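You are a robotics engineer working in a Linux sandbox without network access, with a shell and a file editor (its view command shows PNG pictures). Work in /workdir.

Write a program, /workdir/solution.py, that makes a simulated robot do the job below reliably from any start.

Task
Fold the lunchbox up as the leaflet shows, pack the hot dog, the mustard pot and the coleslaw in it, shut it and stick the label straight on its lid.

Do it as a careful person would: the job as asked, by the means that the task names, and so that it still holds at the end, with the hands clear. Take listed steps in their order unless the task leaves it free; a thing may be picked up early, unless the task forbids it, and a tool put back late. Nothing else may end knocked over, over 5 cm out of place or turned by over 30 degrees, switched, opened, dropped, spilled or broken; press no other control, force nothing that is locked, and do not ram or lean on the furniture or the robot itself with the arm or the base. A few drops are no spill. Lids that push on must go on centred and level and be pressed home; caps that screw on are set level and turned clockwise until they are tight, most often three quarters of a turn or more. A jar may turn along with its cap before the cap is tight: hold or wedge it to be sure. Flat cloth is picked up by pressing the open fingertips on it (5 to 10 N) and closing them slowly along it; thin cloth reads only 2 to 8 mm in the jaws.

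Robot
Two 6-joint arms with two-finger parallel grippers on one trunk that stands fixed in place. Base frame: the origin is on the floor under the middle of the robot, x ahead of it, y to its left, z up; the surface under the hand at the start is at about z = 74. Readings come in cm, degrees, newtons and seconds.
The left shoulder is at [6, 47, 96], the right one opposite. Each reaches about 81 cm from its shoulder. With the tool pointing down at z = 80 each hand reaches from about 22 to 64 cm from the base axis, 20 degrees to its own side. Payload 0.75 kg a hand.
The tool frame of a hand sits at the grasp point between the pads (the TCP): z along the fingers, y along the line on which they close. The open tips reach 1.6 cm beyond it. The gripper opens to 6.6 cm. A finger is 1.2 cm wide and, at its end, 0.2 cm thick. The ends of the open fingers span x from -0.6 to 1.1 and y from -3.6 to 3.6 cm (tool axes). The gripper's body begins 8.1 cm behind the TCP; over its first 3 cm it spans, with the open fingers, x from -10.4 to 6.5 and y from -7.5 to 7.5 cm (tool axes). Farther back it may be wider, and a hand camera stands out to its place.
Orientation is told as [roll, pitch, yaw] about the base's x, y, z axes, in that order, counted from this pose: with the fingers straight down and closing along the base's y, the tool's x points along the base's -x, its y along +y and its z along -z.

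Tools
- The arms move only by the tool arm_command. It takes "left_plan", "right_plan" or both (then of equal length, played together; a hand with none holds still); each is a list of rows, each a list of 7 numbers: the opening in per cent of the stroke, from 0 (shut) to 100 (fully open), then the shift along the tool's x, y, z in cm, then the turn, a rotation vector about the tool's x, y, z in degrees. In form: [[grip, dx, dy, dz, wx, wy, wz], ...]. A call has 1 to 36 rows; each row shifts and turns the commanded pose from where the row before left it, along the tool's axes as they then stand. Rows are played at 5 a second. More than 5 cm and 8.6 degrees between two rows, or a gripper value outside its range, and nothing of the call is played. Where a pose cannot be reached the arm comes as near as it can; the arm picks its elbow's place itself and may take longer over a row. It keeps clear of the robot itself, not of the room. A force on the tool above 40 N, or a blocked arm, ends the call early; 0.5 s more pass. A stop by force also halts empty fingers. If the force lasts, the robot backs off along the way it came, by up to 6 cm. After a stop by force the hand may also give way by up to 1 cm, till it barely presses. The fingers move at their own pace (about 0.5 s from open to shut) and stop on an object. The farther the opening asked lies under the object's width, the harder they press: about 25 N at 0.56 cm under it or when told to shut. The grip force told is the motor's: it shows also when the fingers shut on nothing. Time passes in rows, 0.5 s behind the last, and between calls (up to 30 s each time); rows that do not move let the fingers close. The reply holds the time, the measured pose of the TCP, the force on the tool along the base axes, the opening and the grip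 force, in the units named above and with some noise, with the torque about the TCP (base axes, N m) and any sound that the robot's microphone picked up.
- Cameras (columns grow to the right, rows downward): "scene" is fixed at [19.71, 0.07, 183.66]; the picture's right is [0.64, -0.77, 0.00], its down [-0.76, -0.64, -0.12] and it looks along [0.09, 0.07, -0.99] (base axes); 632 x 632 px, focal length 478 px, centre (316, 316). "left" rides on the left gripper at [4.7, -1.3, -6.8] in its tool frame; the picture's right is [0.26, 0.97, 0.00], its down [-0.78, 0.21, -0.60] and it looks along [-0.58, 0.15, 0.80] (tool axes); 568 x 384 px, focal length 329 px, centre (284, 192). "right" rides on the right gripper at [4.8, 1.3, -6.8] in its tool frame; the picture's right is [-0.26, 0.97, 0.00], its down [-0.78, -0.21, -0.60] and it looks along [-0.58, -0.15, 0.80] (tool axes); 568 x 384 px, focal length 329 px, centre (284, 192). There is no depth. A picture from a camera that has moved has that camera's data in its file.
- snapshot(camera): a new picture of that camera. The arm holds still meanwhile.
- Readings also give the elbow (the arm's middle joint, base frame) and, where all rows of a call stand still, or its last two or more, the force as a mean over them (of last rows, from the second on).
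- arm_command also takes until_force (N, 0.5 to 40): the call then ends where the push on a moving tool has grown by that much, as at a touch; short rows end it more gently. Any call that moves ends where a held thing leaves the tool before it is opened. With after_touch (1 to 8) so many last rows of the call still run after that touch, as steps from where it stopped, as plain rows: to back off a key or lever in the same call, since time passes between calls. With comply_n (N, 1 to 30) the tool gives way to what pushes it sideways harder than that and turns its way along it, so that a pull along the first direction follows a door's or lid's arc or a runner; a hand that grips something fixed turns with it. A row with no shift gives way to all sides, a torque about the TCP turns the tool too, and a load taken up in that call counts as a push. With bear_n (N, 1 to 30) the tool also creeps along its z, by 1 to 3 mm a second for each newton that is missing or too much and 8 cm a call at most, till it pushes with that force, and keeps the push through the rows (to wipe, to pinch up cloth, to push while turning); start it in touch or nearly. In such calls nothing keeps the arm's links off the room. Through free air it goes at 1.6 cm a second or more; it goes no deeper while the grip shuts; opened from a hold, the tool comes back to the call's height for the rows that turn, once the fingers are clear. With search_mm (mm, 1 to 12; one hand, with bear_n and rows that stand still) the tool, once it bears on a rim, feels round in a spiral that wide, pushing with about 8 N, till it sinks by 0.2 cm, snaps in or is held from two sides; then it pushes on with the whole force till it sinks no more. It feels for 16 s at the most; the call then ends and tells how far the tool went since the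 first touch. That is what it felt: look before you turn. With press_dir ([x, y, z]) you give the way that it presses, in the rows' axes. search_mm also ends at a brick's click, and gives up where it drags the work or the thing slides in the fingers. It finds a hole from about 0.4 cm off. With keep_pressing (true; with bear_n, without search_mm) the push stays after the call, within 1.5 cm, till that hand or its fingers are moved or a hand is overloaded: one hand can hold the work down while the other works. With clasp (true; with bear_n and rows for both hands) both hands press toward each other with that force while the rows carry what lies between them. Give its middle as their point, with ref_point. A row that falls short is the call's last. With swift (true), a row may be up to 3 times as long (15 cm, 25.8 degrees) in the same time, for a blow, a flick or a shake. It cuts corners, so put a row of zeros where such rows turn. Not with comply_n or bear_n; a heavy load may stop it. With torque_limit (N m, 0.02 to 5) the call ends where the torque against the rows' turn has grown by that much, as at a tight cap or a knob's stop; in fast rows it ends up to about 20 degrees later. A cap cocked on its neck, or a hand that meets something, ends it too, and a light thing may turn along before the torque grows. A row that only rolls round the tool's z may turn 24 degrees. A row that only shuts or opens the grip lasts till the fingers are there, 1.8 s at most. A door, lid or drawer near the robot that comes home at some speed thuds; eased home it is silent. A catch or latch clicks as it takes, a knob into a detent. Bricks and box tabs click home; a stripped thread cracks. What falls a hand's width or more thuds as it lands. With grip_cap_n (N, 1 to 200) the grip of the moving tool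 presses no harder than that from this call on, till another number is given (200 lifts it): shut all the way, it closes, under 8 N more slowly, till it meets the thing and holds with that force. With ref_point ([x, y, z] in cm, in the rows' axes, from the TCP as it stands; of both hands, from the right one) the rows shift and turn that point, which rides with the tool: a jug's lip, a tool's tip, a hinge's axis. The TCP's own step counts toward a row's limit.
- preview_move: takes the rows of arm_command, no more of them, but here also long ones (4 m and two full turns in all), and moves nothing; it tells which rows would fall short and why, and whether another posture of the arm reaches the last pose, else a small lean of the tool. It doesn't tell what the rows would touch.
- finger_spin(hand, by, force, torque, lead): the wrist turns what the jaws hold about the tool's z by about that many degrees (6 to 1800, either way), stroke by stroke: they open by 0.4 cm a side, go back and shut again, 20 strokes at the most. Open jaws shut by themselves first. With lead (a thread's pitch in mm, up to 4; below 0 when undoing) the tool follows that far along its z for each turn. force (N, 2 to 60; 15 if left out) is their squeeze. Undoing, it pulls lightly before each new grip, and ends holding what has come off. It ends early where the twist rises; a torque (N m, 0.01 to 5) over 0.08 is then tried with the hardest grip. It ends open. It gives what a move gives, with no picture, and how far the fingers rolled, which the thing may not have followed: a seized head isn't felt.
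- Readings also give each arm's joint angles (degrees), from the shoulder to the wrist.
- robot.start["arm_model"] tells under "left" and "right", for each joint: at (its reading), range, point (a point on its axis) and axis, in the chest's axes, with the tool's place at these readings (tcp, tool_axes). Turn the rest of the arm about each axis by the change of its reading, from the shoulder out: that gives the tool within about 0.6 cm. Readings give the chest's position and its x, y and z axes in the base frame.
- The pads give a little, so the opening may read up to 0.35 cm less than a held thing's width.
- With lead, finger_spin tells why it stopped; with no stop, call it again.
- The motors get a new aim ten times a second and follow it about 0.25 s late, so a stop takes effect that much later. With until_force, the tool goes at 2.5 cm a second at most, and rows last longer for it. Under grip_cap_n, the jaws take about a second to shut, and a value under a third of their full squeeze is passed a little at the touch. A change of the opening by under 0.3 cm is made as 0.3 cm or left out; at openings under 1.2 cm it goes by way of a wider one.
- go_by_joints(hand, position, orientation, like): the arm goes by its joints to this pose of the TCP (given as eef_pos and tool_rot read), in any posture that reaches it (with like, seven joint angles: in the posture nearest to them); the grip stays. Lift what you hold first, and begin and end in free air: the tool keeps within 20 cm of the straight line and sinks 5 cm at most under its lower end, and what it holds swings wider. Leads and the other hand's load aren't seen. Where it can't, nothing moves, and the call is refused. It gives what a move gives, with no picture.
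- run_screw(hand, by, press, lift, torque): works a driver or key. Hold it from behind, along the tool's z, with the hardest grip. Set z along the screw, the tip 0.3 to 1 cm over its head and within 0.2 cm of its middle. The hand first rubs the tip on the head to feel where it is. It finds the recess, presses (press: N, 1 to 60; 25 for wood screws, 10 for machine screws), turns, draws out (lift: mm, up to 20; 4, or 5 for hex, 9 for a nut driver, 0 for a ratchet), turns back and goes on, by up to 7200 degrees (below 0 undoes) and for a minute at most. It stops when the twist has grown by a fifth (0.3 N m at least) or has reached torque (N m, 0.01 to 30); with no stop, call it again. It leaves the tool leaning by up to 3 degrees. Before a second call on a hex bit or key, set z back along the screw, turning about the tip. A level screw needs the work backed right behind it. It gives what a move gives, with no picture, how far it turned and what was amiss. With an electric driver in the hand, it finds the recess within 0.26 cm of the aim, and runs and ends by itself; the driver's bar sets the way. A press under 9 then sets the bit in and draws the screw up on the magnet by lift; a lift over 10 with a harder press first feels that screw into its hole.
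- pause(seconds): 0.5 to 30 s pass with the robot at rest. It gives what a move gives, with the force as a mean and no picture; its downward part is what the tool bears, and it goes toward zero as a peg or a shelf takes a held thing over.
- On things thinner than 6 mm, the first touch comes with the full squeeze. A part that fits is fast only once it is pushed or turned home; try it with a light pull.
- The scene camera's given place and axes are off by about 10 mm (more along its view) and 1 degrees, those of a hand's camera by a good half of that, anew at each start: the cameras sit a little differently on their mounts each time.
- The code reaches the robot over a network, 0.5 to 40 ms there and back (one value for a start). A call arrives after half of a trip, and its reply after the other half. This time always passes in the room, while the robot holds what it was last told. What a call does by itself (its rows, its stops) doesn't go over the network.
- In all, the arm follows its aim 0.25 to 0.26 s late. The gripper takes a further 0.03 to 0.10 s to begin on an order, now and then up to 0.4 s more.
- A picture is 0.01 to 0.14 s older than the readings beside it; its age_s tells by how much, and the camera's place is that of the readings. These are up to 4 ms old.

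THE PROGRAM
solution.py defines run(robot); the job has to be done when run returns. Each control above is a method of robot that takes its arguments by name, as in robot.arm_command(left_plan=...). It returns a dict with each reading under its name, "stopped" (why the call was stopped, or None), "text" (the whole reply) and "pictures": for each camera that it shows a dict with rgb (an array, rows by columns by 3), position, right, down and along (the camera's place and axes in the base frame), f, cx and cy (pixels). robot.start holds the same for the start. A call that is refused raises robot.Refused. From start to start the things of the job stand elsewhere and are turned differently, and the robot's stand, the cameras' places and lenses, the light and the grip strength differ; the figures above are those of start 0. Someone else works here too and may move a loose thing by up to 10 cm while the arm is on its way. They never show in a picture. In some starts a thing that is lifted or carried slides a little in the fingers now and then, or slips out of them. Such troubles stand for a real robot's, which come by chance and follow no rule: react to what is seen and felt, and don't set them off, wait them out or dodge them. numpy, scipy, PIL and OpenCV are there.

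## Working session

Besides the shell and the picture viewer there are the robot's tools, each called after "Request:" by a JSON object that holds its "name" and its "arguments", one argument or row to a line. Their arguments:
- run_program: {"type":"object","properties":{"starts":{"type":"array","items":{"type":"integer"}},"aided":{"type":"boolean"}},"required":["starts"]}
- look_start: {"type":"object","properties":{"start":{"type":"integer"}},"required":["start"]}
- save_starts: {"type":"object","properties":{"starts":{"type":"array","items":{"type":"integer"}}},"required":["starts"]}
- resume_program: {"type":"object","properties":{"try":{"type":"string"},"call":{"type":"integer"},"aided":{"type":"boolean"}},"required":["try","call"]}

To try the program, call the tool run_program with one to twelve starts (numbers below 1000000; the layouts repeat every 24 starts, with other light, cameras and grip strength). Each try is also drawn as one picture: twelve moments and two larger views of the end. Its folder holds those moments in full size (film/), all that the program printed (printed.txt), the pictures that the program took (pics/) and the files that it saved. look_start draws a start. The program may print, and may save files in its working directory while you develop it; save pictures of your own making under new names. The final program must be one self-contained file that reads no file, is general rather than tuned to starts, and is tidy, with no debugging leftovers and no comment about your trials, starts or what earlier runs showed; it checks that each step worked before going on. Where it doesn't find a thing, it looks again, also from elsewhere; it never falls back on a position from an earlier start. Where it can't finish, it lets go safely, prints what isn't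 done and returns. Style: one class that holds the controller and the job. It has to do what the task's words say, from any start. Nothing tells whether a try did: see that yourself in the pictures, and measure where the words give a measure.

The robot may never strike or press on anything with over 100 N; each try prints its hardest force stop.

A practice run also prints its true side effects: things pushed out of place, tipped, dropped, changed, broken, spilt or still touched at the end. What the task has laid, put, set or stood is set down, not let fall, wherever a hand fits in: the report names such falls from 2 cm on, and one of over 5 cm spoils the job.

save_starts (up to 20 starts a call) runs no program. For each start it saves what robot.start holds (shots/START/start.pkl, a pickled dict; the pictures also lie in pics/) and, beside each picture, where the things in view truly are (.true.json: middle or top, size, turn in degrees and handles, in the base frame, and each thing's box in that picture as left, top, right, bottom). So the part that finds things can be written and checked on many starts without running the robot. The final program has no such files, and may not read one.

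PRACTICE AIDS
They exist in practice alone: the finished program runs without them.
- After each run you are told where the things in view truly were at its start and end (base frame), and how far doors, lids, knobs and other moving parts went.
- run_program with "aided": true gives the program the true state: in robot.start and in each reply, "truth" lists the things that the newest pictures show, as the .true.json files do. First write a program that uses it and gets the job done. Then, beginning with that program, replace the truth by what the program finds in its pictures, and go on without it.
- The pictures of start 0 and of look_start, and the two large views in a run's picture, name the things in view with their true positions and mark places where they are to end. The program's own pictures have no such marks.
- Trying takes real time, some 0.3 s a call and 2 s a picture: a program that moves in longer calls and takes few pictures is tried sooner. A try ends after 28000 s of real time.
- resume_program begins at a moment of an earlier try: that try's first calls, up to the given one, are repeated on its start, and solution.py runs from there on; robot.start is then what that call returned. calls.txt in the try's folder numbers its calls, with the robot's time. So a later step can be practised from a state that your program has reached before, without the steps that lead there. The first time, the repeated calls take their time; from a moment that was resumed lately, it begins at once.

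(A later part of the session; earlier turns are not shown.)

```bash
cd /workdir; cat src/p4.py
```

```text
    # ---- Poses at the box

    def spot(self, x, y, z=0.0):
        return to_world(self.box, [x, y, z])

    def toward(self, x, y, z=0.0):
        return rot_z(self.box[2]) @ [x, y, z]

    def facing(self, azimuth, tilt, roll=0):
        return aim(self.box[2] + azimuth, tilt, roll)

    def inward(self, hand, x, y, z, tilt=0, turn=0, roll=90, lean=0, gap=0.0, place=None):
        """A hand that points at the box from its own side; y counts outward to that side."""
        place, side = self.box if place is None else place, SIDE[hand]
        R = rot_z(place[2]) @ rot_y(lean) @ aim(-side * (90 + turn), tilt, -side * roll)
        return pose_at(to_world(place, [x, side * y, z]), R, gap)

    def pin(self, hand, pose, force):
        """Hold the card down with the shut fingertips."""
        self.travel({hand: raised(pose, 1.5)})
        self.go(hand, pose, pressed(pose, force))

    def pinch(self, hand, what):
        if not .1 < self.grip(hand, 0) < .7:
            raise RuntimeError(f'the fingers did not get hold of the {what}')

    def feeder_edge(self):
        """How far to the left the label's feeder reaches."""
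        return to_world(self.label, lattice((-3.3, 8.6), (6,), (0,)))[:, 1].max()

    # ---- Handling food

    def food_grips(self, name, tilts, leans=(0,)):
        """Open poses around a piece of food, each with its slant and its clearance."""
        others = self.surroundings(name, 'table')
        for yaw, tilt, lean in itertools.product(range(0, 360, 180 if name == 'hot dog' else 15), tilts, leans):
            R = aim(self.food[name][2] + yaw, tilt) @ rot_x(lean)
            pose = pose_at(to_world(self.food[name], (1 + .02 * abs(lean)) * UP) + R[:, 2] * [1, 1, 0], R, STROKE)
            room = min(1.5, *(self.room('left', raised(pose, z), others) for z in (0, 8)))
            if room > .3:
                yield pose, abs(tilt) + 3 * abs(lean), room

    def pick(self, name, plan):
        """Look at the food closely, let `plan` choose the grip, take it and lift it. Gives the grip."""
        self.travel({'left': self.lookout('left', to_world(self.food[name], 3 * UP), -20, 8, 17)})
        grip = None
        for _ in range(4):
            place = self.find_food([self.look('left')], name, self.food[name], 3, 18)
            if place is None:
                self.seek_food(name)
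                grip = None
            elif grip is not None and norm(place[:2] - self.food[name][:2]) < .7:
                break
            else:
                self.food[name] = place
                grip = plan()
                self.travel({'left': raised(grip, 7)})
        else:
            raise RuntimeError(f'the {name} does not stay in one place')
        self.go('left', grip, speed=8, grip_cap_n=200)
        self.go('left', shifted(grip, gap=0), dwell=6, grip_cap_n=5)
        self.carried = 'left', grip
        self.carry(name, raised(grip, 1.2))
        return grip

    def carry(self, name, *way, speed=9):
        self.go('left', *(shifted(pose, gap=0) for pose in way), speed=speed)
        if abs(self.measured('left').gap - FOOD[name][1] + .4) > 1:
            self.carried = None
            raise RuntimeError(f'the {name} is not in the fingers')

    def set_down(self, name, pose):
        self.carry(name, raised(pose, 1), raised(pose, -.1), speed=6)
        self.go('left', pose, dwell=3)
        self.carried = None

    def transfer(self, name, place):
        """The best grip and release pose for putting food in another place, or None."""
        origin, others, options = self.food[name], self.surroundings(name, 'table'), []
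        leans = (0, -10, 10, -20, 20) if name == 'hot dog' else (0,)
        for grip, slant, room in self.food_grips(name, (0, -14, 14, -26, 26), leans):
            release = pose_at(to_world(place, to_local(origin, grip.p)), rot_z(place[2] - origin[2]) @ grip.R, STROKE)
            room = min(room, *(self.room('left', raised(release, z), others) for z in (0, 8)))
            if room > .3:
                strain = max(self.strain('left', pose) for pose in (grip, release))
                options.append((room - .02 * slant - strain, grip, release))
        return max(options, key=lambda option: option[0])[1:] if options else None

    def next_transfer(self):
        """The first move toward the cheapest row of food beyond the working area, or None."""
        def apart(first, second):
            return not (first.moved or second.moved) or block_distance(first.block, block_rim(second.block)) > 2.8

        def spots(name):
            origin = self.food[name]
            yaw = 180 * round(origin[2] / 180)
            for place in [origin, *lattice(np.arange(24, 59, 2), (46, 49), (yaw,))]:
                block, moved = food_block(name, place), place is not origin
                swept = self.clearance(block_rim(block) * [1, 1, 0] + TABLE * UP, path) < 1.5
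                cost = 100 * swept + 30 * self.in_the_way(name, place) + moved * (5 + .1 * norm((place - origin)[:2]))
                if not moved or not swept and block_rim(block)[:, 0].min() > 21:
                    yield SimpleNamespace(name=name, place=place, block=block, moved=moved, cost=cost, possible=True)

        path = [block for place in np.linspace(self.box, BLANK_PLACE, 3) for block in self.card_blocks(place)]
        choices = [list(spots(name)) for name in self.food]
        for row in sorted(itertools.product(*choices), key=lambda row: sum(spot.cost for spot in row)):
            if not any(spot.moved for spot in row):
                break
            if all(spot.possible for spot in row) and all(itertools.starmap(apart, itertools.combinations(row, 2))):
                for spot in row:
                    if spot.moved and all(apart(spot, now) for now, *_ in choices if now.name != spot.name):
                        spot.possible = self.transfer(spot.name, spot.place)
                        if spot.possible:
                            return spot.name, spot.place
        return None

    @staticmethod
    def in_the_way(name, place):
        return block_rim(food_block(name, place))[:, 1].min() < 40.5

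    def put_aside(self, name, place):
        def plan():
            choice[:] = self.transfer(name, place) or ()
            if not choice:
                raise RuntimeError(f'there is no room to put the {name} aside')
            return choice[0]

        choice = []
        grip = self.pick(name, plan)
        self.carry(name, raised(grip, 4.4), raised(choice[1], 4.4))
        self.set_down(name, choice[1])
        self.food[name] = place
        self.go('left', raised(choice[1], 6), grip_cap_n=200)

    # ---- Making room

    def lay_out(self):
        """Put the food aside and slide the blank square in front of the robot."""
        if self.label is None:
            self.seek_label()
        for _ in range(4):
            self.seek_food(*FOOD)
            for move in itertools.islice(iter(self.next_transfer, None), 4):
                self.put_aside(*move)
            self.survey(target=(8, 0, 0))
            if not (abs(self.box - BLANK_PLACE) < [.8, 1.2, 3]).all():
                self.slide_blank()
            elif not any(self.in_the_way(*food) for food in self.food.items()):
                return self.done.add('laid out')

    def slide_blank(self):
        """Draw the blank along under the fingertips, feeling for the table's height all the way."""
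        def stroke(hand, x, y, tilt, roll):
            R = aim(-65 * SIDE[hand], tilt, -SIDE[hand] * roll)
            return [pose_at(to_world(place, [x, SIDE[hand] * y, .2]), R) for place in places]

        def merit(hand, option):
            room = min(self.room(hand, raised(pose, z), blocks) for pose in stroke(hand, *option)[::2] for z in (0, 4))
            return min(room, 2.5) - .03 * abs(option[1] - 13) - .02 * abs(option[0]) - .02 * option[2]

        places, blocks = np.linspace(self.box, BLANK_PLACE, 7), self.surroundings('table')
        spots = (0, 12.5), (4, 12.5), (4, 15), (4, 20), (-3, 20), (4, 6), (10, 8), (16, 7)
        options = [(*spot, tilt, roll) for spot in spots for tilt in (10, 22, 34) for roll in (60, 110)]
        ways = {hand: stroke(hand, *max(options, key=partial(merit, hand))) for hand in HANDS}
        self.travel({hand: raised(way[0], 2) for hand, way in ways.items()})
        self.move({hand: way[:1] for hand, way in ways.items()}, speed=5)
        for leg in range(len(places)):
            self.move({hand: [pressed(raised(way[leg], self.measured(hand).p[2] - way[leg].p[2]), 9)]
                       for hand, way in ways.items()}, speed=5)
        self.box = BLANK_PLACE
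        self.move({hand: [raised(way[-1], 4)] for hand, way in ways.items()})

    # ---- Front and back walls

    def pry(self, hand, hinge, azimuth, length, R, start, end, force):
        """Catch a panel's free edge with one fingertip and lift it about its hinge."""
        def at(radius, z, gap=3.8, push=0.0):
            return pose_at(self.spot(*hinge, z) - radius * inward, R, gap, finger, push * inward)

        inward = self.toward(cos(azimuth), sin(azimuth))
        finger = -np.sign(R[:, 1] @ inward)
        radius, z = length * cos(start) + .8, max(-.2, length * sin(start) - 1.5)
        self.travel({hand: at(radius, z + 3.5, STROKE)})
        self.go(hand, at(radius, z + 1, STROKE), at(radius, z, STROKE), speed=8)
        z = max(z, z + self.measured(hand).p[2] - self.goal[hand].p[2] + .15)
        arc = [at(length * cos(angle) - .2, z + length * (sin(angle) - sin(start)),
                  push=force * np.interp(angle, [20, 60], [1, .2])) for angle in np.linspace(start, end, 6)]
        self.go(hand, *[shifted(self.goal[hand], gap=3.8)] * 3, *arc, speed=5)

    def at_wing(self, back, wing=0.0, depth=1.3, gap=0.0, floor=0.0, place=None):
        """The left hand on the left wing, which serves as a handle for the lid and the back wall."""
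        place = self.box if place is None else place
        R, shift = panel_frames({'floor': floor, 'back': back, 'left wing': wing})['left wing']
        point = R @ [20 + .21 * depth, 9.2 + depth, -.25 * (gap > 0)] + shift
        return pose_at(to_world(place, point), rot_z(place[2]) @ R @ aim(-102, 90, 90), gap, -1 * (gap > 0))

    def on_side(self, place=None):
        """The right hand on the flat right side, clear of the lid's swing and of the feeder."""
        place = self.box if place is None else place
        tilt = np.interp(place[1] - self.feeder_edge(), [24, 28], [32, 45])
        return self.inward('right', -3, 12, .35, tilt, -10, 68, place=place)

    def lift_wing(self):
        """Pry the left wing off the table, far enough for a finger to get under it."""
        self.pin('right', self.inward('right', 20, 5, .3, 28, -15, 72), 20)
        for _ in range(5):
            angle = max(self.angles['left wing'], 0)
            self.pry('left', (20, 9.2), -90, 5.35, self.facing(-90, 7, -90), angle, 45 + .8 * angle, 7)
            self.go('left', shifted(self.goal['left'], self.toward(0, 2.2, .5), STROKE), speed=8)
            self.go('left', shifted(self.goal['left'], self.toward(-7, 0, 1)), dwell=1)
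            self.glance('left', {'left wing': (-1, 60)})
            if self.angles['left wing'] > 15:
                return self.go('right', raised(self.goal['right'], 0), pressed(self.goal['right'], 12))
        raise RuntimeError('the wing does not come off the table')

    def take_wing(self):
        def under(y, z):
            return pose_at(to_world(self.box, R @ [21, y, z] + shift), self.at_wing(back, bend).R, 4, -1)

        back = max(0, self.angles['back'])
        if back < 8 and self.angles['left wing'] < 15:
            self.lift_wing()
        else:
            self.pin('right', self.on_side(), 15)
        bend, low = max(self.angles['left wing'], np.interp(back, [0, 50, 90], [40, 15, 0])), -ramp(back, 2, 10)
        R, shift = panel_frames({'back': back})['lid']
        self.travel({'left': under(16.5, 4 + 5 * low)})
        self.go('left', under(15.5, low), under(13.2, low), self.at_wing(back, bend, 3.8, 4),
                self.at_wing(back, bend, gap=3), self.at_wing(back, bend, gap=1.3), self.at_wing(back, bend), speed=5)
        self.pinch('left', 'wing')
        return back

    def fold_back(self):
        """Stand the back wall up and set its crease, and break the front wall's crease."""
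        needs_setting, needs_breaking = self.angles['back'] < 68, self.angles['front'] < 12
        back = self.take_wing()
        self.unsure.update({'back': (-1, 120), 'left wing': (-30, 60), 'right wing': (-45, 30)})
        pin, place = self.on_side(), np.array([41, max(7, self.feeder_edge() + 28), -3])
        self.go('right', raised(self.goal['right'], 0), raised(self.goal['right'], 1.5), raised(pin, 1.5), pin,
                pressed(pin, 15))
        self.go('left', *(self.at_wing(angle, np.interp(angle, [0, 50, 90], [40, 15, 0]))
                          for angle in np.linspace(back, 90, 10)[1:]), *map(self.at_wing, (75, 60, 50)))
        way = np.linspace(self.box, place, 6)
        self.move({'left': [self.at_wing(50, place=step) for step in way],
                   'right': [pressed(self.on_side(step), 10) for step in way]}, speed=6)
        self.box = place
        self.angles.update({'back': 50, 'left wing': 3})
        self.glance('right')
        if needs_setting:
            self.set_back_crease()
        else:
            self.go('left', *(self.at_wing(angle, -3) for angle in (60, 70, 80, 90)))
            self.go('right', *(raised(self.goal['right'], z) for z in (0, 7)), self.inward('right', -3, 19, 12, 45, -10))
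        self.angles.update({'back': 88, 'left wing': 0})
        self.grip('right', STROKE)
        self.glance('right')
        if needs_breaking:
            self.break_front_crease(place)
        self.go('left', shifted(self.at_wing(90), gap=5), shifted(self.at_wing(90, depth=9), gap=5), speed=8)
        for hand in HANDS:
            self.expect(f'{hand} back ear', -20, -60, 20)
        self.survey()

    def set_back_crease(self):
        """Card keeps about six tenths of a fold, so lay the wall far over and hold it there."""
        def behind(angle, y, off):
            return self.inward('right', 6.4 + 5 * cos(angle) + off * sin(angle), y,
                               .15 + 5 * sin(angle) - off * cos(angle), 45, 25, 110)

        pin = self.goal['right']
        self.move({'left': [self.at_wing(angle) for angle in range(60, 111, 10)], 'right': [pressed(pin, 16)]})
        self.go('right', raised(pin, 0), raised(pin, 7))
        self.move({'left': [self.at_wing(angle, -3) for angle in (125, 140)],
                   'right': [self.inward('right', -3, 18.5, 9, 40, -10), behind(140, 18, 6), behind(140, 6, 3),
                             behind(140, 6, .4)]})
        self.move({'left': [self.at_wing(154, -6)], 'right': [pressed(behind(152, 6, .4), 15)]}, speed=3)
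        self.call('pause', seconds=20)
        self.go('right', behind(149, 6, 3), behind(140, 18, 7), self.inward('right', -3, 19, 12, 45, -10))
        self.go('left', *(self.at_wing(angle, -3) for angle in range(140, 89, -10)))

    def break_front_crease(self, place):
        """Hold the front wall flat on the table and tip the rest of the blank up over it."""
        pin = self.inward('right', -8.5, 0, .25, 16, -45, 110)
        self.pin('right', pin, 18)
        self.expect('front', 22, -1, 60)
        self.go('left', *(self.at_wing(92 - angle / 4, -3, floor=angle) for angle in (10, 20, 30, 40, 52)), speed=8, dwell=5)
        self.go('left', self.at_wing(86, -3, floor=28))
        self.go('right', pin, shifted(pin, [0, -3, 5]))
        self.box = place
        self.go('left', self.at_wing(90, 3, floor=14), self.at_wing(90, 3), speed=8)

    def fold_front(self):
        """Lift the front wall with a fingertip, lay it far over and hold it there."""
        def arc(angle, force=0):
            point = self.spot(-6.4 - 5 * cos(angle) - .2 * sin(angle), -5, .15 + 5 * sin(angle) - .2 * cos(angle))
            R = self.facing(0, np.interp(angle, [75, 140], [10, 25]), -90)
            return pose_at(point, R, 3.8, -np.sign(R[:, 1] @ self.toward(1, 0)),
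                           force * self.toward(sin(angle), 0, cos(angle)))

        self.pin('right', self.inward('right', 2, 11.3, .35, 42, -10, 70), 24)
        start = self.angles['front']
        if start < 50:
            self.pry('left', (-6.4, -5), 0, 6.3, self.facing(0, 10, -90), start, 60, 6)
        else:
            self.travel({'left': raised(arc(start - 20), 4)})
            self.go('left', arc(start - 20))
        self.expect('front', 88, 10, 130)
        for hand in HANDS:
            self.expect(f'{hand} front ear', -15, -50, 20)
        self.go('left', *(arc(angle, 4) for angle in range(75, 136, 15)), arc(149, 12), speed=5)
        self.call('pause', seconds=9)
        self.go('left', *map(arc, (130, 110, 95, 75)), raised(arc(75), 4), speed=6)
        self.go('right', raised(self.goal['right'], 0), raised(self.goal['right'], 1.5))
        self.survey()

    # ---- Holding the box by its front wall

    def holds(self, hand):
        return self.hold is not None and self.hold.hand == hand

    def handle(self, lift=0.0, gap=0.0):
        hand, place = self.hold.hand, self.hold.place
        if 'right side' in self.done:
            return self.inward(hand, -6.4, 5.3, 5.1 + lift, 44, roll=0, gap=gap, place=place)
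        return self.inward(hand, -6.4, 4, 4 + lift, 25, roll=0, gap=gap, place=place)

    def hold_box(self, hand, place):
        """Take the box by its front wall, put it in place, and let the other hand see where it stands."""
        if not self.holds(hand):
            if self.hold:
                self.shift_box(np.minimum(place, [np.inf, 12, np.inf]))
                self.release_box()
                self.survey()
            lean = 5 * cos(self.angles['front'])
            self.hold = SimpleNamespace(hand=hand, place=self.box)
            self.travel({hand: shifted(self.handle(5, 5), self.toward(-lean, 0))})
            self.go(hand, shifted(self.handle(1, 5), self.toward(-lean, 0)), self.handle(0, 5), speed=8)
            self.pinch(hand, 'front wall')
            self.angles['front'] = 90
        self.shift_box(place)
        self.survey()
        if (abs(self.box - place) > [1, 1, 3]).any():
            self.shift_box(place)
            self.survey()

    def shift_box(self, place):
        hand, lifted = self.hold.hand, self.handle(1.5)
        if (abs(self.box - place) > [.5, .5, 1.5]).any():
            self.hold.place, self.box = self.hold.place + place - self.box, np.array(place, float)
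            self.go(hand, lifted, self.handle(1.5), self.handle(), speed=6)

    def release_box(self):
        if self.hold:
            hand, way = self.hold.hand, [self.handle(), *[self.handle(0, 4)] * 3, self.handle(6, 4)]
            self.hold = None
            self.go(hand, *way)

    # ---- Ears and side walls

    def side_place(self, hand, elbow_room):
        """Where the box has to stand for a hand to work low at its side."""
        if hand == 'left':
            return np.array([39, max(4, self.feeder_edge() + 25.5), 0])
        return np.array([38, np.clip(self.feeder_edge() + elbow_room, 10, 21), 0])

    def fold_ears(self, hand):
        def at(wall, angle, force=0):
            lean = 90 if wall == 'front' else np.interp(angle, [30, 140], [90, 86])
            lean = self.angles[wall] - 4 if angle < -30 else lean
            R, shift = panel_frames({wall: lean, f'left {wall} ear': angle})[f'left {wall} ear']
            pose = self.inward(hand, *(R @ [9.6 if wall == 'back' else -9.6, 14.4, -.5] + shift), 52, -10)
            return shifted(pose, push=force * self.toward(*(R[:, 2] * [1, SIDE[hand], 0])))

        self.doubt(f'{hand} front ear', f'{hand} back ear')
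        self.hold_box(OTHER[hand], self.side_place(hand, 35))
        self.go(OTHER[hand], pressed(self.handle(), 15))
        for wall in ('back', 'front'):
            ear = f'{hand} {wall} ear'
            if self.angles[ear] < 70:
                first = self.angles[ear] - 25
                self.travel({hand: shifted(at(wall, first), self.toward(0, 4 * SIDE[hand]))})
                self.expect(ear, 84, -30, 130)
                self.go(hand, at(wall, first))
                self.go(hand, *(at(wall, angle, 5 * ramp(angle, 150, 100)) for angle in np.linspace(first, 150, 13)[1:]),
                        speed=5, dwell=12)
                self.go(hand, *(at(wall, angle) for angle in (120, 90, 60)), self.inward(hand, 0, 18.5, 4, 52, -10),
                        speed=10)
        self.doubt('back', f'{hand} wing')
        self.survey()

    def at_side(self, hand, y, z, tilt, gap, finger):
        """The outer (1) or the inner (-1) fingertip at a point across the side wall."""
        pose = self.inward(hand, -1, y, z, tilt, lean=np.interp(tilt, [25, 50], [-18, 0]))
        return pose_at(pose.p, pose.R, gap, SIDE[hand] * finger)

    def raise_side(self, hand):
        """Lift the box, lower its side onto a finger, and turn the side up with that finger."""
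        def arc(angle, radius):
            return self.at_side(hand, 10.32 + radius * cos(angle) + .2 * sin(angle),
                                .15 + radius * sin(angle) - .2 * cos(angle), 50, STROKE, 1)

        self.go(OTHER[hand], self.handle(3.5), speed=6)
        self.travel({hand: self.at_side(hand, 25.5, 7, 45, STROKE, 1)})
        self.go(hand, *(self.at_side(hand, y, 1, 45, STROKE, 1) for y in (25.5, 22)), speed=8)
        self.expect(f'{hand} outer', 43, -1, 90)
        self.move({OTHER[hand]: [self.handle(), pressed(self.handle(), 20)], hand: [arc(10, 11.8)]}, speed=4)
        self.go(hand, *(arc(angle, np.interp(angle, [40, 90], [11.8, 10.5])) for angle in range(20, 91, 10)),
                speed=8, dwell=8)
        self.go(hand, arc(70, 11), arc(45, 12), arc(40, 15.5))

    def square_lid(self, hand):
        """Stand the lid up by its wing: the back ear has to lie low, and the wing out of the side's way."""
        def at(back, wing, depth=1.3, gap=0.0):
            R, shift = panel_frames({'back': back, 'left wing': wing})['left wing']
            return self.inward(hand, *(R @ [19.5, 9.2 + depth, 0] + shift), 62, -min(wing, 10), 0, gap=gap)

        back, wing = self.angles['back'], self.angles[f'{hand} wing']
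        outward = self.toward(0, 7 * SIDE[hand], 2)
        self.travel({hand: shifted(at(back, wing, 2.5, STROKE), outward)})
        self.go(hand, at(back, wing, 2.5, STROKE), at(back, min(wing, 10), gap=4), at(85, 0), speed=6)
        self.pinch(hand, 'wing')
        self.angles.update({'back': 87, f'{hand} wing': -5})
        self.doubt('back', f'{hand} wing')
        bends = [at(87, angle) for angle in np.linspace(-8, -8 - min(20, 1.5 * max(wing + 3, 0)), 4)]
        self.go(hand, *(pose for pose in bends if self.room(hand, pose, []) > 0), dwell=5)
        self.go(hand, at(87, -8), *[at(87, -8, gap=5)] * 3, shifted(at(87, -8, gap=5), outward), speed=8)

    def roll_side(self, hand):
        """Fold the side over the ears, setting the upper crease by itself, until the fingers are astride it."""
        def rising(angle):
            radius, gap, finger = (4.3, STROKE, 1) if curled else (10, 4.6, -1)
            return self.at_side(hand, 10.32 + radius * cos(angle) + .2 * sin(angle),
                                .15 + radius * sin(angle) - .2 * cos(angle), 58, gap, finger)

        def over(angle):
            radius, gap = np.interp(angle, [15, 75], [3.7, 1.7]), np.interp(angle, [15, 75], [4.6, 3.5])
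            return self.at_side(hand, 10.32 - radius * sin(angle) + .2 * cos(angle),
                                WALL + radius * cos(angle) + .2 * sin(angle), 58, gap, -1)

        def down(angle):
            radius, tilt = np.interp(angle, [30, 90], [3, 4.2]), np.interp(angle, [0, 30, 60], [35, 28, 10])
            y = 9.62 - radius * cos(angle) - .2 * sin(angle)
            return self.at_side(hand, y, WALL - radius * sin(angle) + .2 * cos(angle), tilt,
                                (10.55 - y) / cos(tilt) - .2, -1)

        curled = self.angles[f'{hand} top'] > 20
        first = 30 if curled else self.angles[f'{hand} outer'] - 8
        self.travel({hand: shifted(rising(first), self.toward(0, 4.5 * SIDE[hand], 0 if curled else 2))})
        self.go(hand, rising(first))
        self.go(hand, *map(rising, np.linspace(first, 90, 6)[1:]), speed=8)
        if hand == 'right':
            shift = np.array([0, 8 - self.box[1], 0])
            self.box, self.hold.place = self.box + shift, self.hold.place + shift
            self.go(OTHER[hand], raised(self.goal[OTHER[hand]], .3))
            self.move({hand: [rising(90)], OTHER[hand]: [self.handle(.3), pressed(self.handle(), 20)]}, speed=5)
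        for part, angle in (('outer', 52), ('top', 45), ('inner', 60)):
            self.expect(f'{hand} {part}', angle, 25, 100)
        self.go(hand, *map(over, range(75 if curled else 15, 91, 15)), pressed(over(105), 8), speed=5, dwell=8)
        self.go(hand, *map(down, (15, 30, 45)), self.at_side(hand, 10.55, 2.4, 3, 3.3, 1), speed=4)

    def press_tabs(self, hand):
        """Squeeze the rolled side low down and draw its tabs into their slots."""
        def astride(z, gap=0.0, tilt=0):
            return shifted(self.at_side(hand, 10.55, z, tilt, max(gap, .9), 1), gap=gap)

        self.go(hand, astride(1.2, 3.3), speed=4)
        self.trim(hand)
        self.go(hand, astride(.9, 3.3), speed=4)
        self.go(hand, astride(1.1, tilt=5), speed=2, dwell=3)
        self.bias[hand] = np.zeros(6)
        for squeeze, push in ((8, 18), (14, 22), (5, 18), (20, 24)):
            self.go(hand, pressed(astride(.5), push), dwell=3, grip_cap_n=squeeze)
            self.go(hand, *[astride(.9)] * 3, astride(1.1, 1.6), astride(1.3, 2.6), dwell=1, grip_cap_n=200)
            if self.clicks >= 2:
                break
            self.go(hand, astride(1.3), dwell=4)
        self.go(hand, raised(astride(.9), 8, 3), speed=8)

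    def fold_side(self, hand):
        """Only a side whose tabs hold stays upright by itself."""
        outer = f'{hand} outer'
        self.doubt(f'{hand} wing', outer, by=50)
        self.hold_box(OTHER[hand], self.side_place(hand, 41))
        if self.angles[outer] > 80:
            return self.done.add(f'{hand} side')
        if self.angles[outer] < 25:
            self.raise_side(hand)
        self.go(OTHER[hand], pressed(self.handle(), 20))
        self.square_lid(hand)
        self.clicks = 0
        try:
            self.roll_side(hand)
            self.press_tabs(hand)
        finally:
            if self.clicks:
                for part, angle in (('outer', 90), ('top', 82), ('inner', 97), ('front ear', 90), ('back ear', 90)):
                    self.expect(f'{hand} {part}', angle, 40 if part == 'outer' else angle, angle)
                self.angles.update(front=90, back=89)
        self.survey()
        if self.clicks >= 2 and self.angles[outer] > 70:
            self.done.add(f'{hand} side')
```

```bash
cd /workdir; cat src/p5.py src/p3.py
```

```text
    # ---- Packing

    def packed(self, name):
        return (abs(to_local(self.box, to_world(self.food[name], ZERO))) < [6, 9, 1]).all()

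    def way_in(self, name, aside=0.0):
        """Open poses from beside the lid down to the place of a piece of food in the box."""
        x, y, azimuth, tilt = PACKING[name]
        R = self.facing(azimuth, tilt)
        release = pose_at(self.spot(x, y + aside, 1.3) + R[:, 2] * [1, 1, 0], R, min(STROKE, FOOD[name][1] + .8))
        return [shifted(release, self.toward(*shift)) for shift in ((-2.5, 5, 7.3), (0, 2, 7.3), (0, 0, 7), ZERO)]

    def look_inside(self, name):
        """Where a piece of food lies in the box."""
        self.survey('left')
        self.travel({'left': self.lookout('left', self.spot(0, 0, 3), self.box[2] - 30, 15, 18)})
        place = self.find_food([self.look('left')], name, np.r_[self.box[:2], self.box[2] + 90], 9, 27, .3)
        if place is not None:
            self.food[name] = place
        if place is None or not self.packed(name):
            raise RuntimeError(f'the {name} is not in the box')
        return to_local(self.box, to_world(place, ZERO))

    def pack(self, name):
        def plan():
            grips = [(room - self.strain('left', pose), pose)
                     for pose, _, room in self.food_grips(name, PACKING[name][3:])]
            if not grips:
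                raise RuntimeError(f'there is no room to take the {name}')
            return max(grips, key=lambda grip: grip[0])[1]

        if name == 'hot dog':
            self.hold_box('right', PACKING_PLACE)
            self.go('right', pressed(self.handle(), 10))
        else:
            self.release_box()
            self.survey()
        self.seek_food(name)
        if not self.packed(name):
            *way, release = self.way_in(name)
            lifted, beside = raised(self.pick(name, plan), 4.4), pose_at(self.spot(-3, 25, 5.4), release.R)
            self.carry(name, lifted, *self.sweep('left', lifted, beside), speed=12)
            self.carry(name, raised(beside, 3.2), *way, speed=12)
            self.set_down(name, release)
            self.go('left', *way[::-1], speed=8, grip_cap_n=200)
        x, y, _ = self.look_inside(name)
        if name == 'hot dog' and x < 2:
            self.settle_hot_dog(y)
        del self.food[name]
        self.done.add(name)

    def settle_hot_dog(self, aside):
        """Centre the hot dog between the sides, then slide it to the back, where the hand has no room."""
        def at(x, z, lean=0):
            return pose_at(self.spot(x, 0, z), rot_z(self.box[2]) @ rot_y(-lean) @ aim(*PACKING['hot dog'][2:]))

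        if abs(aside) > .4:
            down, (*way, release) = self.way_in('hot dog', np.clip(aside, -4, 4)), self.way_in('hot dog')
            self.travel({'left': down[0]})
            self.go('left', *down, speed=8)
            self.go('left', shifted(down[-1], gap=0), dwell=6, grip_cap_n=5)
            self.set_down('hot dog', release)
            self.go('left', *way[::-1], speed=8, grip_cap_n=200)
        self.travel({'left': at(-4, 9)})
        self.go('left', at(-4, 1.8), at(-2, 1.8, 3), at(.55, 1.8, 9), at(-.7, 1.8, 5), at(-2, 9), speed=5)

    # ---- The lid

    def fold_wing(self, hand):
        """Turn a wing in with one finger and squeeze it against the lid to set its crease."""
        def at(angle):
            give = 2 * ramp(angle - rest, 0, 40) * max(cos(angle), -.15)
            x, y = WALL - give - 4.2 * sin(angle), 9.2 - .5 * ramp(angle, 60, 120) + 4.2 * cos(angle)
            pose = self.inward(hand, x + .25 * cos(angle), y + .25 * sin(angle), 12.3, 70,
                               np.interp(angle, [20, 90], [22, 0]), 0)
            return pose_at(pose.p, pose.R, 5.5 if angle < 100 else 6.9 - x, -np.sign(pose.R[:, 1] @ self.toward(1, 0)))

        self.hold_box(OTHER[hand], LID_PLACE)
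        self.go(OTHER[hand], pressed(self.handle(), 18))
        outward, rest = self.toward(0, 8 * SIDE[hand]), self.angles[f'{hand} wing']
        self.travel({hand: shifted(at(rest - 30), outward)})
        self.expect(f'{hand} wing', 92, 30, 130)
        self.go(hand, at(rest - 30))
        self.go(hand, *map(at, np.linspace(rest - 30, 90, 8)), speed=5)
        self.go(hand, *map(at, (105, 120, 135, 150)), speed=2.5, dwell=2)
        self.call('pause', seconds=10)
        self.go(hand, at(135), at(110), at(88), shifted(at(88), outward), speed=8)
        self.doubt('lid', 'flap')
        self.survey()

    @staticmethod
    def on_flap(lid, flap, radius, off=0.0):
        """x and z of a point at a radius from the tuck flap's crease and some way off its outer face."""
        return (WALL - LID * sin(lid) - radius * sin(lid + flap) + off * cos(lid + flap),
                WALL + LID * cos(lid) + radius * cos(lid + flap) + off * sin(lid + flap))

    def fold_flap(self):
        def at(lid, flap, gap=0.0, radius=1.4):
            x, z = self.on_flap(lid, flap, radius)
            return self.inward('left', x, 4, z, 22, roll=0, lean=-lid - flap, gap=gap)

        self.hold_box('right', LID_PLACE)
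        lid, flap = self.angles['lid'], self.angles['flap']
        self.travel({'left': at(lid, flap, STROKE, 7.5)})
        self.go('left', at(lid, flap, STROKE))
        self.pinch('left', 'tuck flap')
        self.expect('lid', 5, -30, 45)
        self.expect('flap', 54, -20, 100)
        self.go('left', *(at(np.interp(share, [0, .4], [lid, -5]), flap + share * (110 - flap))
                          for share in np.linspace(0, 1, 12)[1:]), dwell=5)
        self.go('left', at(5, 80), at(15, 55))
        self.go('left', at(8, 56), at(8, 56, 4), at(8, 56, 4), at(8, 56, 4, 8), speed=8)
        self.survey()

    def shut_lid(self):
        """Ride the flap's crease with a finger on either side, and steer the flap behind the front wall."""
        def astride(x, z, lean, gap, finger, force):
            pose = self.inward('left', x, -1.5, z, 13, roll=0, lean=lean)
            return pose_at(pose.p, pose.R, gap, finger * np.sign(pose.R[:, 1] @ self.toward(1, 0)), -force * UP)

        def by_flap(lid, flap, force=0, gap=6.2, off=.25):
            x, z = self.on_flap(lid, flap, 4, off)
            depth = .15 - (x - WALL) * cos(lid) - (z - WALL) * sin(lid)
            lean = np.degrees(np.arccos(np.clip(depth / gap, -1, 1))) - lid
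            return astride(x, z, min(np.interp(lid, [0, 30], [-10, 0]), lean), gap, -1, force)

        def by_lid(lid, lean, radius):
            return astride(WALL - radius * sin(lid), WALL + .25 + radius * cos(lid), lean, STROKE, 1, 5)

        def backstop(x, y, z=4.5):
            return self.inward('right', x, y, z, 55, 25, 110)

        self.release_box()
        self.survey()
        lid, flap = self.angles['lid'], self.angles['flap']
        self.travel({'left': by_flap(lid, flap - 4, off=2), 'right': backstop(10, 14, 10)})
        self.go('right', backstop(8.5, 7, 6), backstop(7.1, 6))
        self.expect('lid', 90, -10, 95)
        self.expect('flap', 89, -20, 120)
        self.go('left', by_flap(lid, flap + 6), by_flap(max(lid, .6 * lid + 9), 92, 4), by_flap(max(lid, 25), 102, 4),
                speed=5)
        for angle, fold in ((36, 110), (48, 114), (60, 116), (68, 114)):
            self.trim('left')
            self.go('left', by_flap(angle, fold, 5, 4.9), speed=4)
        self.trim('left')
        self.go('left', by_lid(71, -22, 8.2), speed=3, dwell=2)
        self.go('left', by_lid(80, -8, 8.2), by_lid(90, 0, 9), speed=2, dwell=5)
        self.bias['left'] = np.zeros(6)
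        self.move({'left': [raised(self.goal['left'], 6)], 'right': [backstop(9, 7, 6), backstop(10, 14, 10)]})
        self.survey()
        if self.angles['lid'] > 86:
            self.done.add('shut')

    # ---- The label

    def at_label(self, grip, bend, gap=STROKE, back=0.0):
        """The lower fingertip under the label's overhanging end when that is bent up by some angle."""
        R, inward = rot_z(self.label[2]) @ grip, grip[:, 2] * [1, 0, 1]
        tip = [-2.9 - 2.8 * cos(bend) - back, 0, 2.8 * sin(bend)] + 1.3 * inward / norm(inward)
        tip[2] = LABEL_HEIGHT + max(tip[2], -.55 * STROKE * abs(grip[2, 1]))
        return pose_at(to_world(self.label, tip), R, gap, -np.sign(R[2, 1]))

    def over_lid(self, grip, angle, gap=0.0):
        """The lower fingertip when the label rises at an angle from its far end on the lid."""
        R = rot_z(self.box[2]) @ rot_y(np.degrees(np.arcsin(abs(grip[2, 1]))) - 50) @ grip
        point = self.spot(5.9 - 9.65 * cos(angle), LABEL_Y, 6.4 + 9.65 * sin(angle))
        return pose_at(point, R, gap, -np.sign(R[2, 1]))

    def take_label(self):
        """Scoop the overhanging end up with one finger, pinch it and peel the label off its feeder."""
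        def axes(tilt, swing, roll):
            return rot_y(-tilt) @ rot_x(swing) @ aim(0, 0, roll)

        def before(tilt, swing, roll):
            return self.at_label(axes(tilt, swing, roll), 0, back=1 + 1.3 * sin(tilt))

        def merit(option):
            poses = [shifted(before(*option), share * peel) for share in (0, .4, .8, 1.4)]
            poses += [raised(self.over_lid(axes(*option), 52), 5), self.over_lid(axes(*option), 10)]
            room = min(self.room('right', pose, self.surroundings('label', 'feeder')) for pose in poses)
            if room < -50:
                return -np.inf
            joints = np.array([self.solve('right', pose) for pose in poses])
            ease = min(joints[:, 4].min(), 20) + .5 * min(joints[:, 2].min(), 36) - .03 * np.ptp(joints, axis=0).max()
            strain = max(self.strain('right', pose) for pose in poses)
            return 25 * min(room, 1.2) + 2 * ease - 20 * strain + option[0] - .2 * abs(option[1])

        self.seek_label()
        self.travel({'right': self.lookout('right', to_world(self.label, LABEL_HEIGHT * UP), self.label[2], 8, 21)})
        place = self.find_label([self.look('right')], self.label, 2, 8)
        if place is None:
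            raise RuntimeError('the label is not where it was seen')
        self.label, peel = place, rot_z(place[2]) @ [5.6, 0, 10.7]
        tilt, swing, roll = max(itertools.product(range(15, 41, 5), (-12, 0, 12, 24, 36), (-90, 90)), key=merit)
        at = partial(self.at_label, axes(tilt, swing, roll))
        self.travel({'right': raised(before(tilt, swing, roll), 4)})
        self.go('right', before(tilt, swing, roll), speed=6)
        self.go('right', *map(at, np.linspace(0, 90 - tilt, 5)),
                *(at(90 - tilt, gap) for gap in (5.4, 4.2, 3, 2, 1, 0, 0, 0)), speed=2)
        self.go('right', shifted(self.goal['right'], peel), speed=4)
        return axes(tilt, swing, roll)

    def on_label(self, x, y=LABEL_Y, lean=-6):
        return self.inward('left', x, y, 6.3, lean=lean, gap=3.5)

    def label_on_lid(self):
        """Where on the lid the label lies."""
        place = self.find_label(self.survey(), np.r_[self.spot(.2, LABEL_Y)[:2], self.box[2]], 5, 24, WALL)
        if place is None:
            self.done.discard('label laid')
            raise RuntimeError('the label is not on the lid')
        return to_local(self.box, to_world(place, ZERO))

    def lay_label(self):
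        """Land the label's far end on the lid and lay the rest down after it."""
        laying = partial(self.over_lid, self.take_label())
        self.survey('left')
        self.travel({'left': shifted(self.on_label(0, lean=0), self.toward(0, 24, 8))})
        self.go('right', *self.sweep('right', self.goal['right'], raised(laying(52), 5)), raised(laying(52), 2),
                speed=16)
        self.go('right', laying(52), speed=3, dwell=2)
        self.go('right', *map(laying, (45, 38, 31, 24, 17, 10)), speed=4)
        self.pin('left', self.on_label(3.8, lean=6), 6)
        self.go('right', *(laying(10, gap) for gap in (1, 2, 2, 2)))
        self.go('right', *(shifted(laying(10, 2), self.toward(x, 0, z)) for x, z in ((-1.5, -.4), (-3, 1.2))), speed=2)
        self.done.add('label laid')
        self.move({hand: [raised(self.goal[hand], 6)] for hand in HANDS})

    def press_label(self):
        middle, y, _ = self.label_on_lid()
        dabs = [self.on_label(x, y) for x in np.clip(middle + np.linspace(5, -5, 11), -5.4, 5.6)]
        self.travel({'right': self.parked('right'), 'left': raised(dabs[0], 3)})
        self.go('left', *(pose for dab in dabs for pose in (
            raised(dab, .9), raised(dab, .5), dab, pressed(dab, 6), pressed(dab, 6), raised(dab, .7))))
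        self.go('left', raised(self.goal['left'], 5))
        self.label_on_lid()
        self.done.add('labelled')

    # ---- The whole job

    def next_step(self):
        """The first thing that is not yet as it should be, and the step that sees to it."""
        angles, done = self.angles, self.done
        begun = any(angles[f'{hand} back ear'] > 45 for hand in HANDS)
        steps = [('find the blank', 'calibrated' in done, self.calibrate),
                 ('make room', 'laid out' in done, self.lay_out),
                 ('raise the back wall', begun or angles['back'] >= 68 and angles['front'] >= 12, self.fold_back),
                 ('raise the front wall', begun or angles['front'] >= 70, self.fold_front)]
        steps += [(f'fold the {hand} ears', min(angles[f'{hand} front ear'], angles[f'{hand} back ear']) >= 70,
                   partial(self.fold_ears, hand)) for hand in ('right', 'left')]
        steps += [(f'lock the {hand} side', f'{hand} side' in done, partial(self.fold_side, hand)) for hand in HANDS]
        steps += [(f'pack the {name}', name in done, partial(self.pack, name)) for name in FOOD]
        if 'shut' not in done:
            steps += [(f'fold the {hand} wing', angles[f'{hand} wing'] >= 80, partial(self.fold_wing, hand))
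                      for hand in ('right', 'left')]
            steps += [('fold the tuck flap', angles['flap'] >= 35, self.fold_flap), ('shut the lid', False, self.shut_lid)]
        steps += [('lay the label on the lid', 'label laid' in done, self.lay_label),
                  ('press the label on', 'labelled' in done, self.press_label)]
        return [(what, step) for what, finished, step in steps if not finished]

    def let_go(self):
        """Put down what is carried, open the fingers and draw both hands back."""
        self.bias = {hand: np.zeros(6) for hand in HANDS}
        if self.carried:
            hand, pose = self.carried
            self.carried = None
            self.go(hand, raised(self.goal[hand], max(0, pose.p[2] + 8 - self.goal[hand].p[2])), raised(pose, 8, 0),
                    raised(pose, 0, 0), pose, dwell=3)
        for hand in sorted(HANDS, key=self.holds):
            if self.holds(hand):
                self.release_box()
            elif .1 < self.measured(hand).gap < 3:
                self.go(hand, raised(self.goal[hand], .4), raised(self.goal[hand], .4, 3), dwell=3, grip_cap_n=200)
            self.travel({hand: self.parked(hand)})
            self.anchor(hand, self.parked(hand))

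    def take_stock(self):
        self.let_go()
        if 'calibrated' in self.done:
            self.survey()

    def attempt(self, what, step):
        self.tries[what] += 1
        try:
            step()
        except (RuntimeError, ValueError) as trouble:
            print(f'While trying to {what}: {trouble}')
            return False
        return True

    def work(self):
        steps = self.next_step()
        while steps and self.tries[steps[0][0]] < 5:
            if not (self.attempt(*steps[0]) or any(self.attempt('take stock', self.take_stock) for _ in range(3))):
                break
            steps = self.next_step()
        any(self.attempt('let go', self.let_go) for _ in range(3))
        print('Not done: ' + ', '.join(what for what, _ in steps) if steps else 'The lunchbox is packed and labelled.')


def run(robot):
    LunchboxPacker(robot).work()
    def expect(self, name, angle, low, high):
        """Note where a hinge should come to rest, and in what range the next survey is to seek it."""
        self.angles[name], self.unsure[name] = angle, (low, high)

    def doubt(self, *names, by=25):
        for name in names:
            self.unsure.setdefault(name, (self.angles[name] - by, self.angles[name] + by))

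    def glance(self, hand, hinges=None):
        """Update the box's place from where the hand happens to be."""
        before = self.box, self.angles
        if self.fit_box([self.look(hand), self.look('scene')], hinges or {}, 3, 16) < .08:
            self.box, self.angles = before
            raise RuntimeError('the box is not where it should be')

    def survey(self, *hands, target=(3, 0, 5)):
        """Look at the box with these hands, or all that are free, and update its place and angles."""
        hands = hands or [hand for hand in HANDS if not self.holds(hand)]
        if self.angles['back'] > 30 and 'left side' not in self.done:
            self.doubt('back')
        for azimuth, tilt, height, reach in ((55, 36, 26, 5), (80, 25, 29, 14)):
            self.travel({hand: self.lookout(hand, self.spot(*target), self.box[2] - azimuth * SIDE[hand], tilt, height)
                         for hand in hands})
            views = [self.look(name) for name in (*hands, 'scene')]
            before = self.box, self.angles
            if self.fit_box(views, self.unsure, reach, 4 * reach) > .25:
                self.unsure = {}
                return views
            self.box, self.angles = before
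        raise RuntimeError('the box does not look as it should')

    # ---- Seeing the food and the label

    @staticmethod
    def tint(view, name):
        """From 0 to 1, how much each pixel has the colour that marks a thing."""
        red, green, blue = np.moveaxis(view.colours, 2, 0) / (3 * view.light)
        sausage = ramp(red - np.maximum(green, blue), .16, .25) * ramp(view.light, .15, .25)
        if name == 'coleslaw':
            return ramp(np.minimum(red, blue) - green, .01, .04) * ramp(view.light, .15, .25)
        if name == 'mustard pot':
            return ramp(2 * green - red - blue, .025, .055) * ramp(green - blue, .08, .11) * ramp(view.light, .4, .55)
        return sausage if name == 'hot dog' else ramp(view.light, .55, .75) * ramp(view.warm, .1, .06)

    def food_clue(self, view, name, near, width):
        """The sausage, with its streak of mustard filled in, or a pot's top against its surroundings."""
        length, _, height = FOOD[name]
        scale, found = self.scale(view, near), self.tint(view, name)
        if name == 'hot dog':
            found, doubt = -grow(-grow(found, .45 * scale), .45 * scale), .9
            points = lattice(np.arange(-9, 9.1, .25), np.arange(-1.6, 1.7, .4), (height - .7,))
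            beyond = np.hypot(np.maximum(abs(points[:, 0]) - 7.25, 0), points[:, 1]) - .6
        else:
            found, doubt = found * (1 - grow(ramp(blur(self.tint(view, 'hot dog'), .3 * scale), .2, .4), scale)), .2
            points = lattice(*[np.arange(-3.6, 3.7, .4)] * 2, (height - .3,))
            beyond = norm(points[:, :2]) - (length / 2 - .4)
        points, inside = points[beyond < 1.1] + (near[2] - TABLE) * UP, beyond[beyond < 1.1] < 0
        layers = np.array([blur(layer * view.open, width * scale) for layer in (found, found - doubt * (1 - found))])
        return view, layers, (points, 1 * inside, contrast(inside, ~inside))

    def find_food(self, views, name, guess, reach, turn=90, foot=0.0):
        """The place of a piece of food near the guess, or None."""
        turn, near = turn * (name == 'hot dog'), to_world(guess, foot * UP)
        place, _ = self.best_place([self.food_clue(view, name, near, .5) for view in views], guess, reach, 1, turn, 9)
        clues = [self.food_clue(view, name, near, .12) for view in views]
        for step in (.3, .08):
            place, _ = self.best_place(clues, place, 4 * step, step, min(turn, 25 * step), 6 * step)
        return place if max(self.rate(*clue, place[None])[0] for clue in clues) > .25 else None

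    def seek_food(self, *names):
        """Find food anywhere on the table, looking from more places until all of it is seen."""
        for target in ((37, 41), (26, 38), (52, 36), (32, 16), (50, 14), (38, -6)):
            self.travel({'left': self.lookout('left', np.array([*target, TABLE]), -20, 15, 27)})
            views = [self.look('left')]
            found = {name: self.find_food(views, name, np.array([*target, 0.0]), 24) for name in names}
            self.food.update({name: place for name, place in found.items() if place is not None})
            names = [name for name, place in found.items() if place is None]
            if not names:
                return
        raise RuntimeError(f'the {names[0]} is not to be seen')

    def label_clue(self, view, height, width):
        """The label's red head and white body against what it lies on."""
        spacing = max(.38, 1.5 * width)
        points = lattice(*(spacing * (np.arange(-size // spacing, size // spacing + 1) + .5) for size in (6.6, 4.8)),
                         (height,))
        inside = (abs(points[:, :2]) < [5.7, 3.8]).all(1)
        head, around = inside & (points[:, 0] > 3.45), ~inside & (points[:, 0] > -2)
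        scale = self.scale(view, self.spot(0, -20, height))
        layers = np.array([blur((self.tint(view, name) - .5) * view.open, width * scale) for name in ('hot dog', 'paper')])
        weights = np.r_[contrast(head, ~head & (points[:, 0] > 2)), contrast(inside & ~head, around)]
        return view, layers, (np.r_[points, points], np.repeat([0, 1], len(points)), weights)

    def find_label(self, views, guess, reach, turn, height=LABEL_HEIGHT):
        """The place of the flat label near the guess, with its yaw toward the red head, or None."""
        place, _ = self.best_place([self.label_clue(view, height, .7) for view in views], guess, reach, 1, turn, 8)
        clues = [self.label_clue(view, height, .15) for view in views]
        for step in (.3, .08):
            place, _ = self.best_place(clues, place, 4 * step, step, 20 * step, 5 * step)
        return place if max(self.rate(*clue, place[None])[0] for clue in clues) > .9 else None

    def seek_label(self):
        for target in ((36, -30), (30, -20), (48, -30), (36, -44)):
            self.travel({'right': self.lookout('right', np.array([*target, TABLE]), 20, 15, 29)})
            place = self.find_label([self.look('right')], np.array([*target, 0.0]), 22, 72)
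            if place is not None:
                self.label = place
                return
        raise RuntimeError('the label is not to be seen')
```

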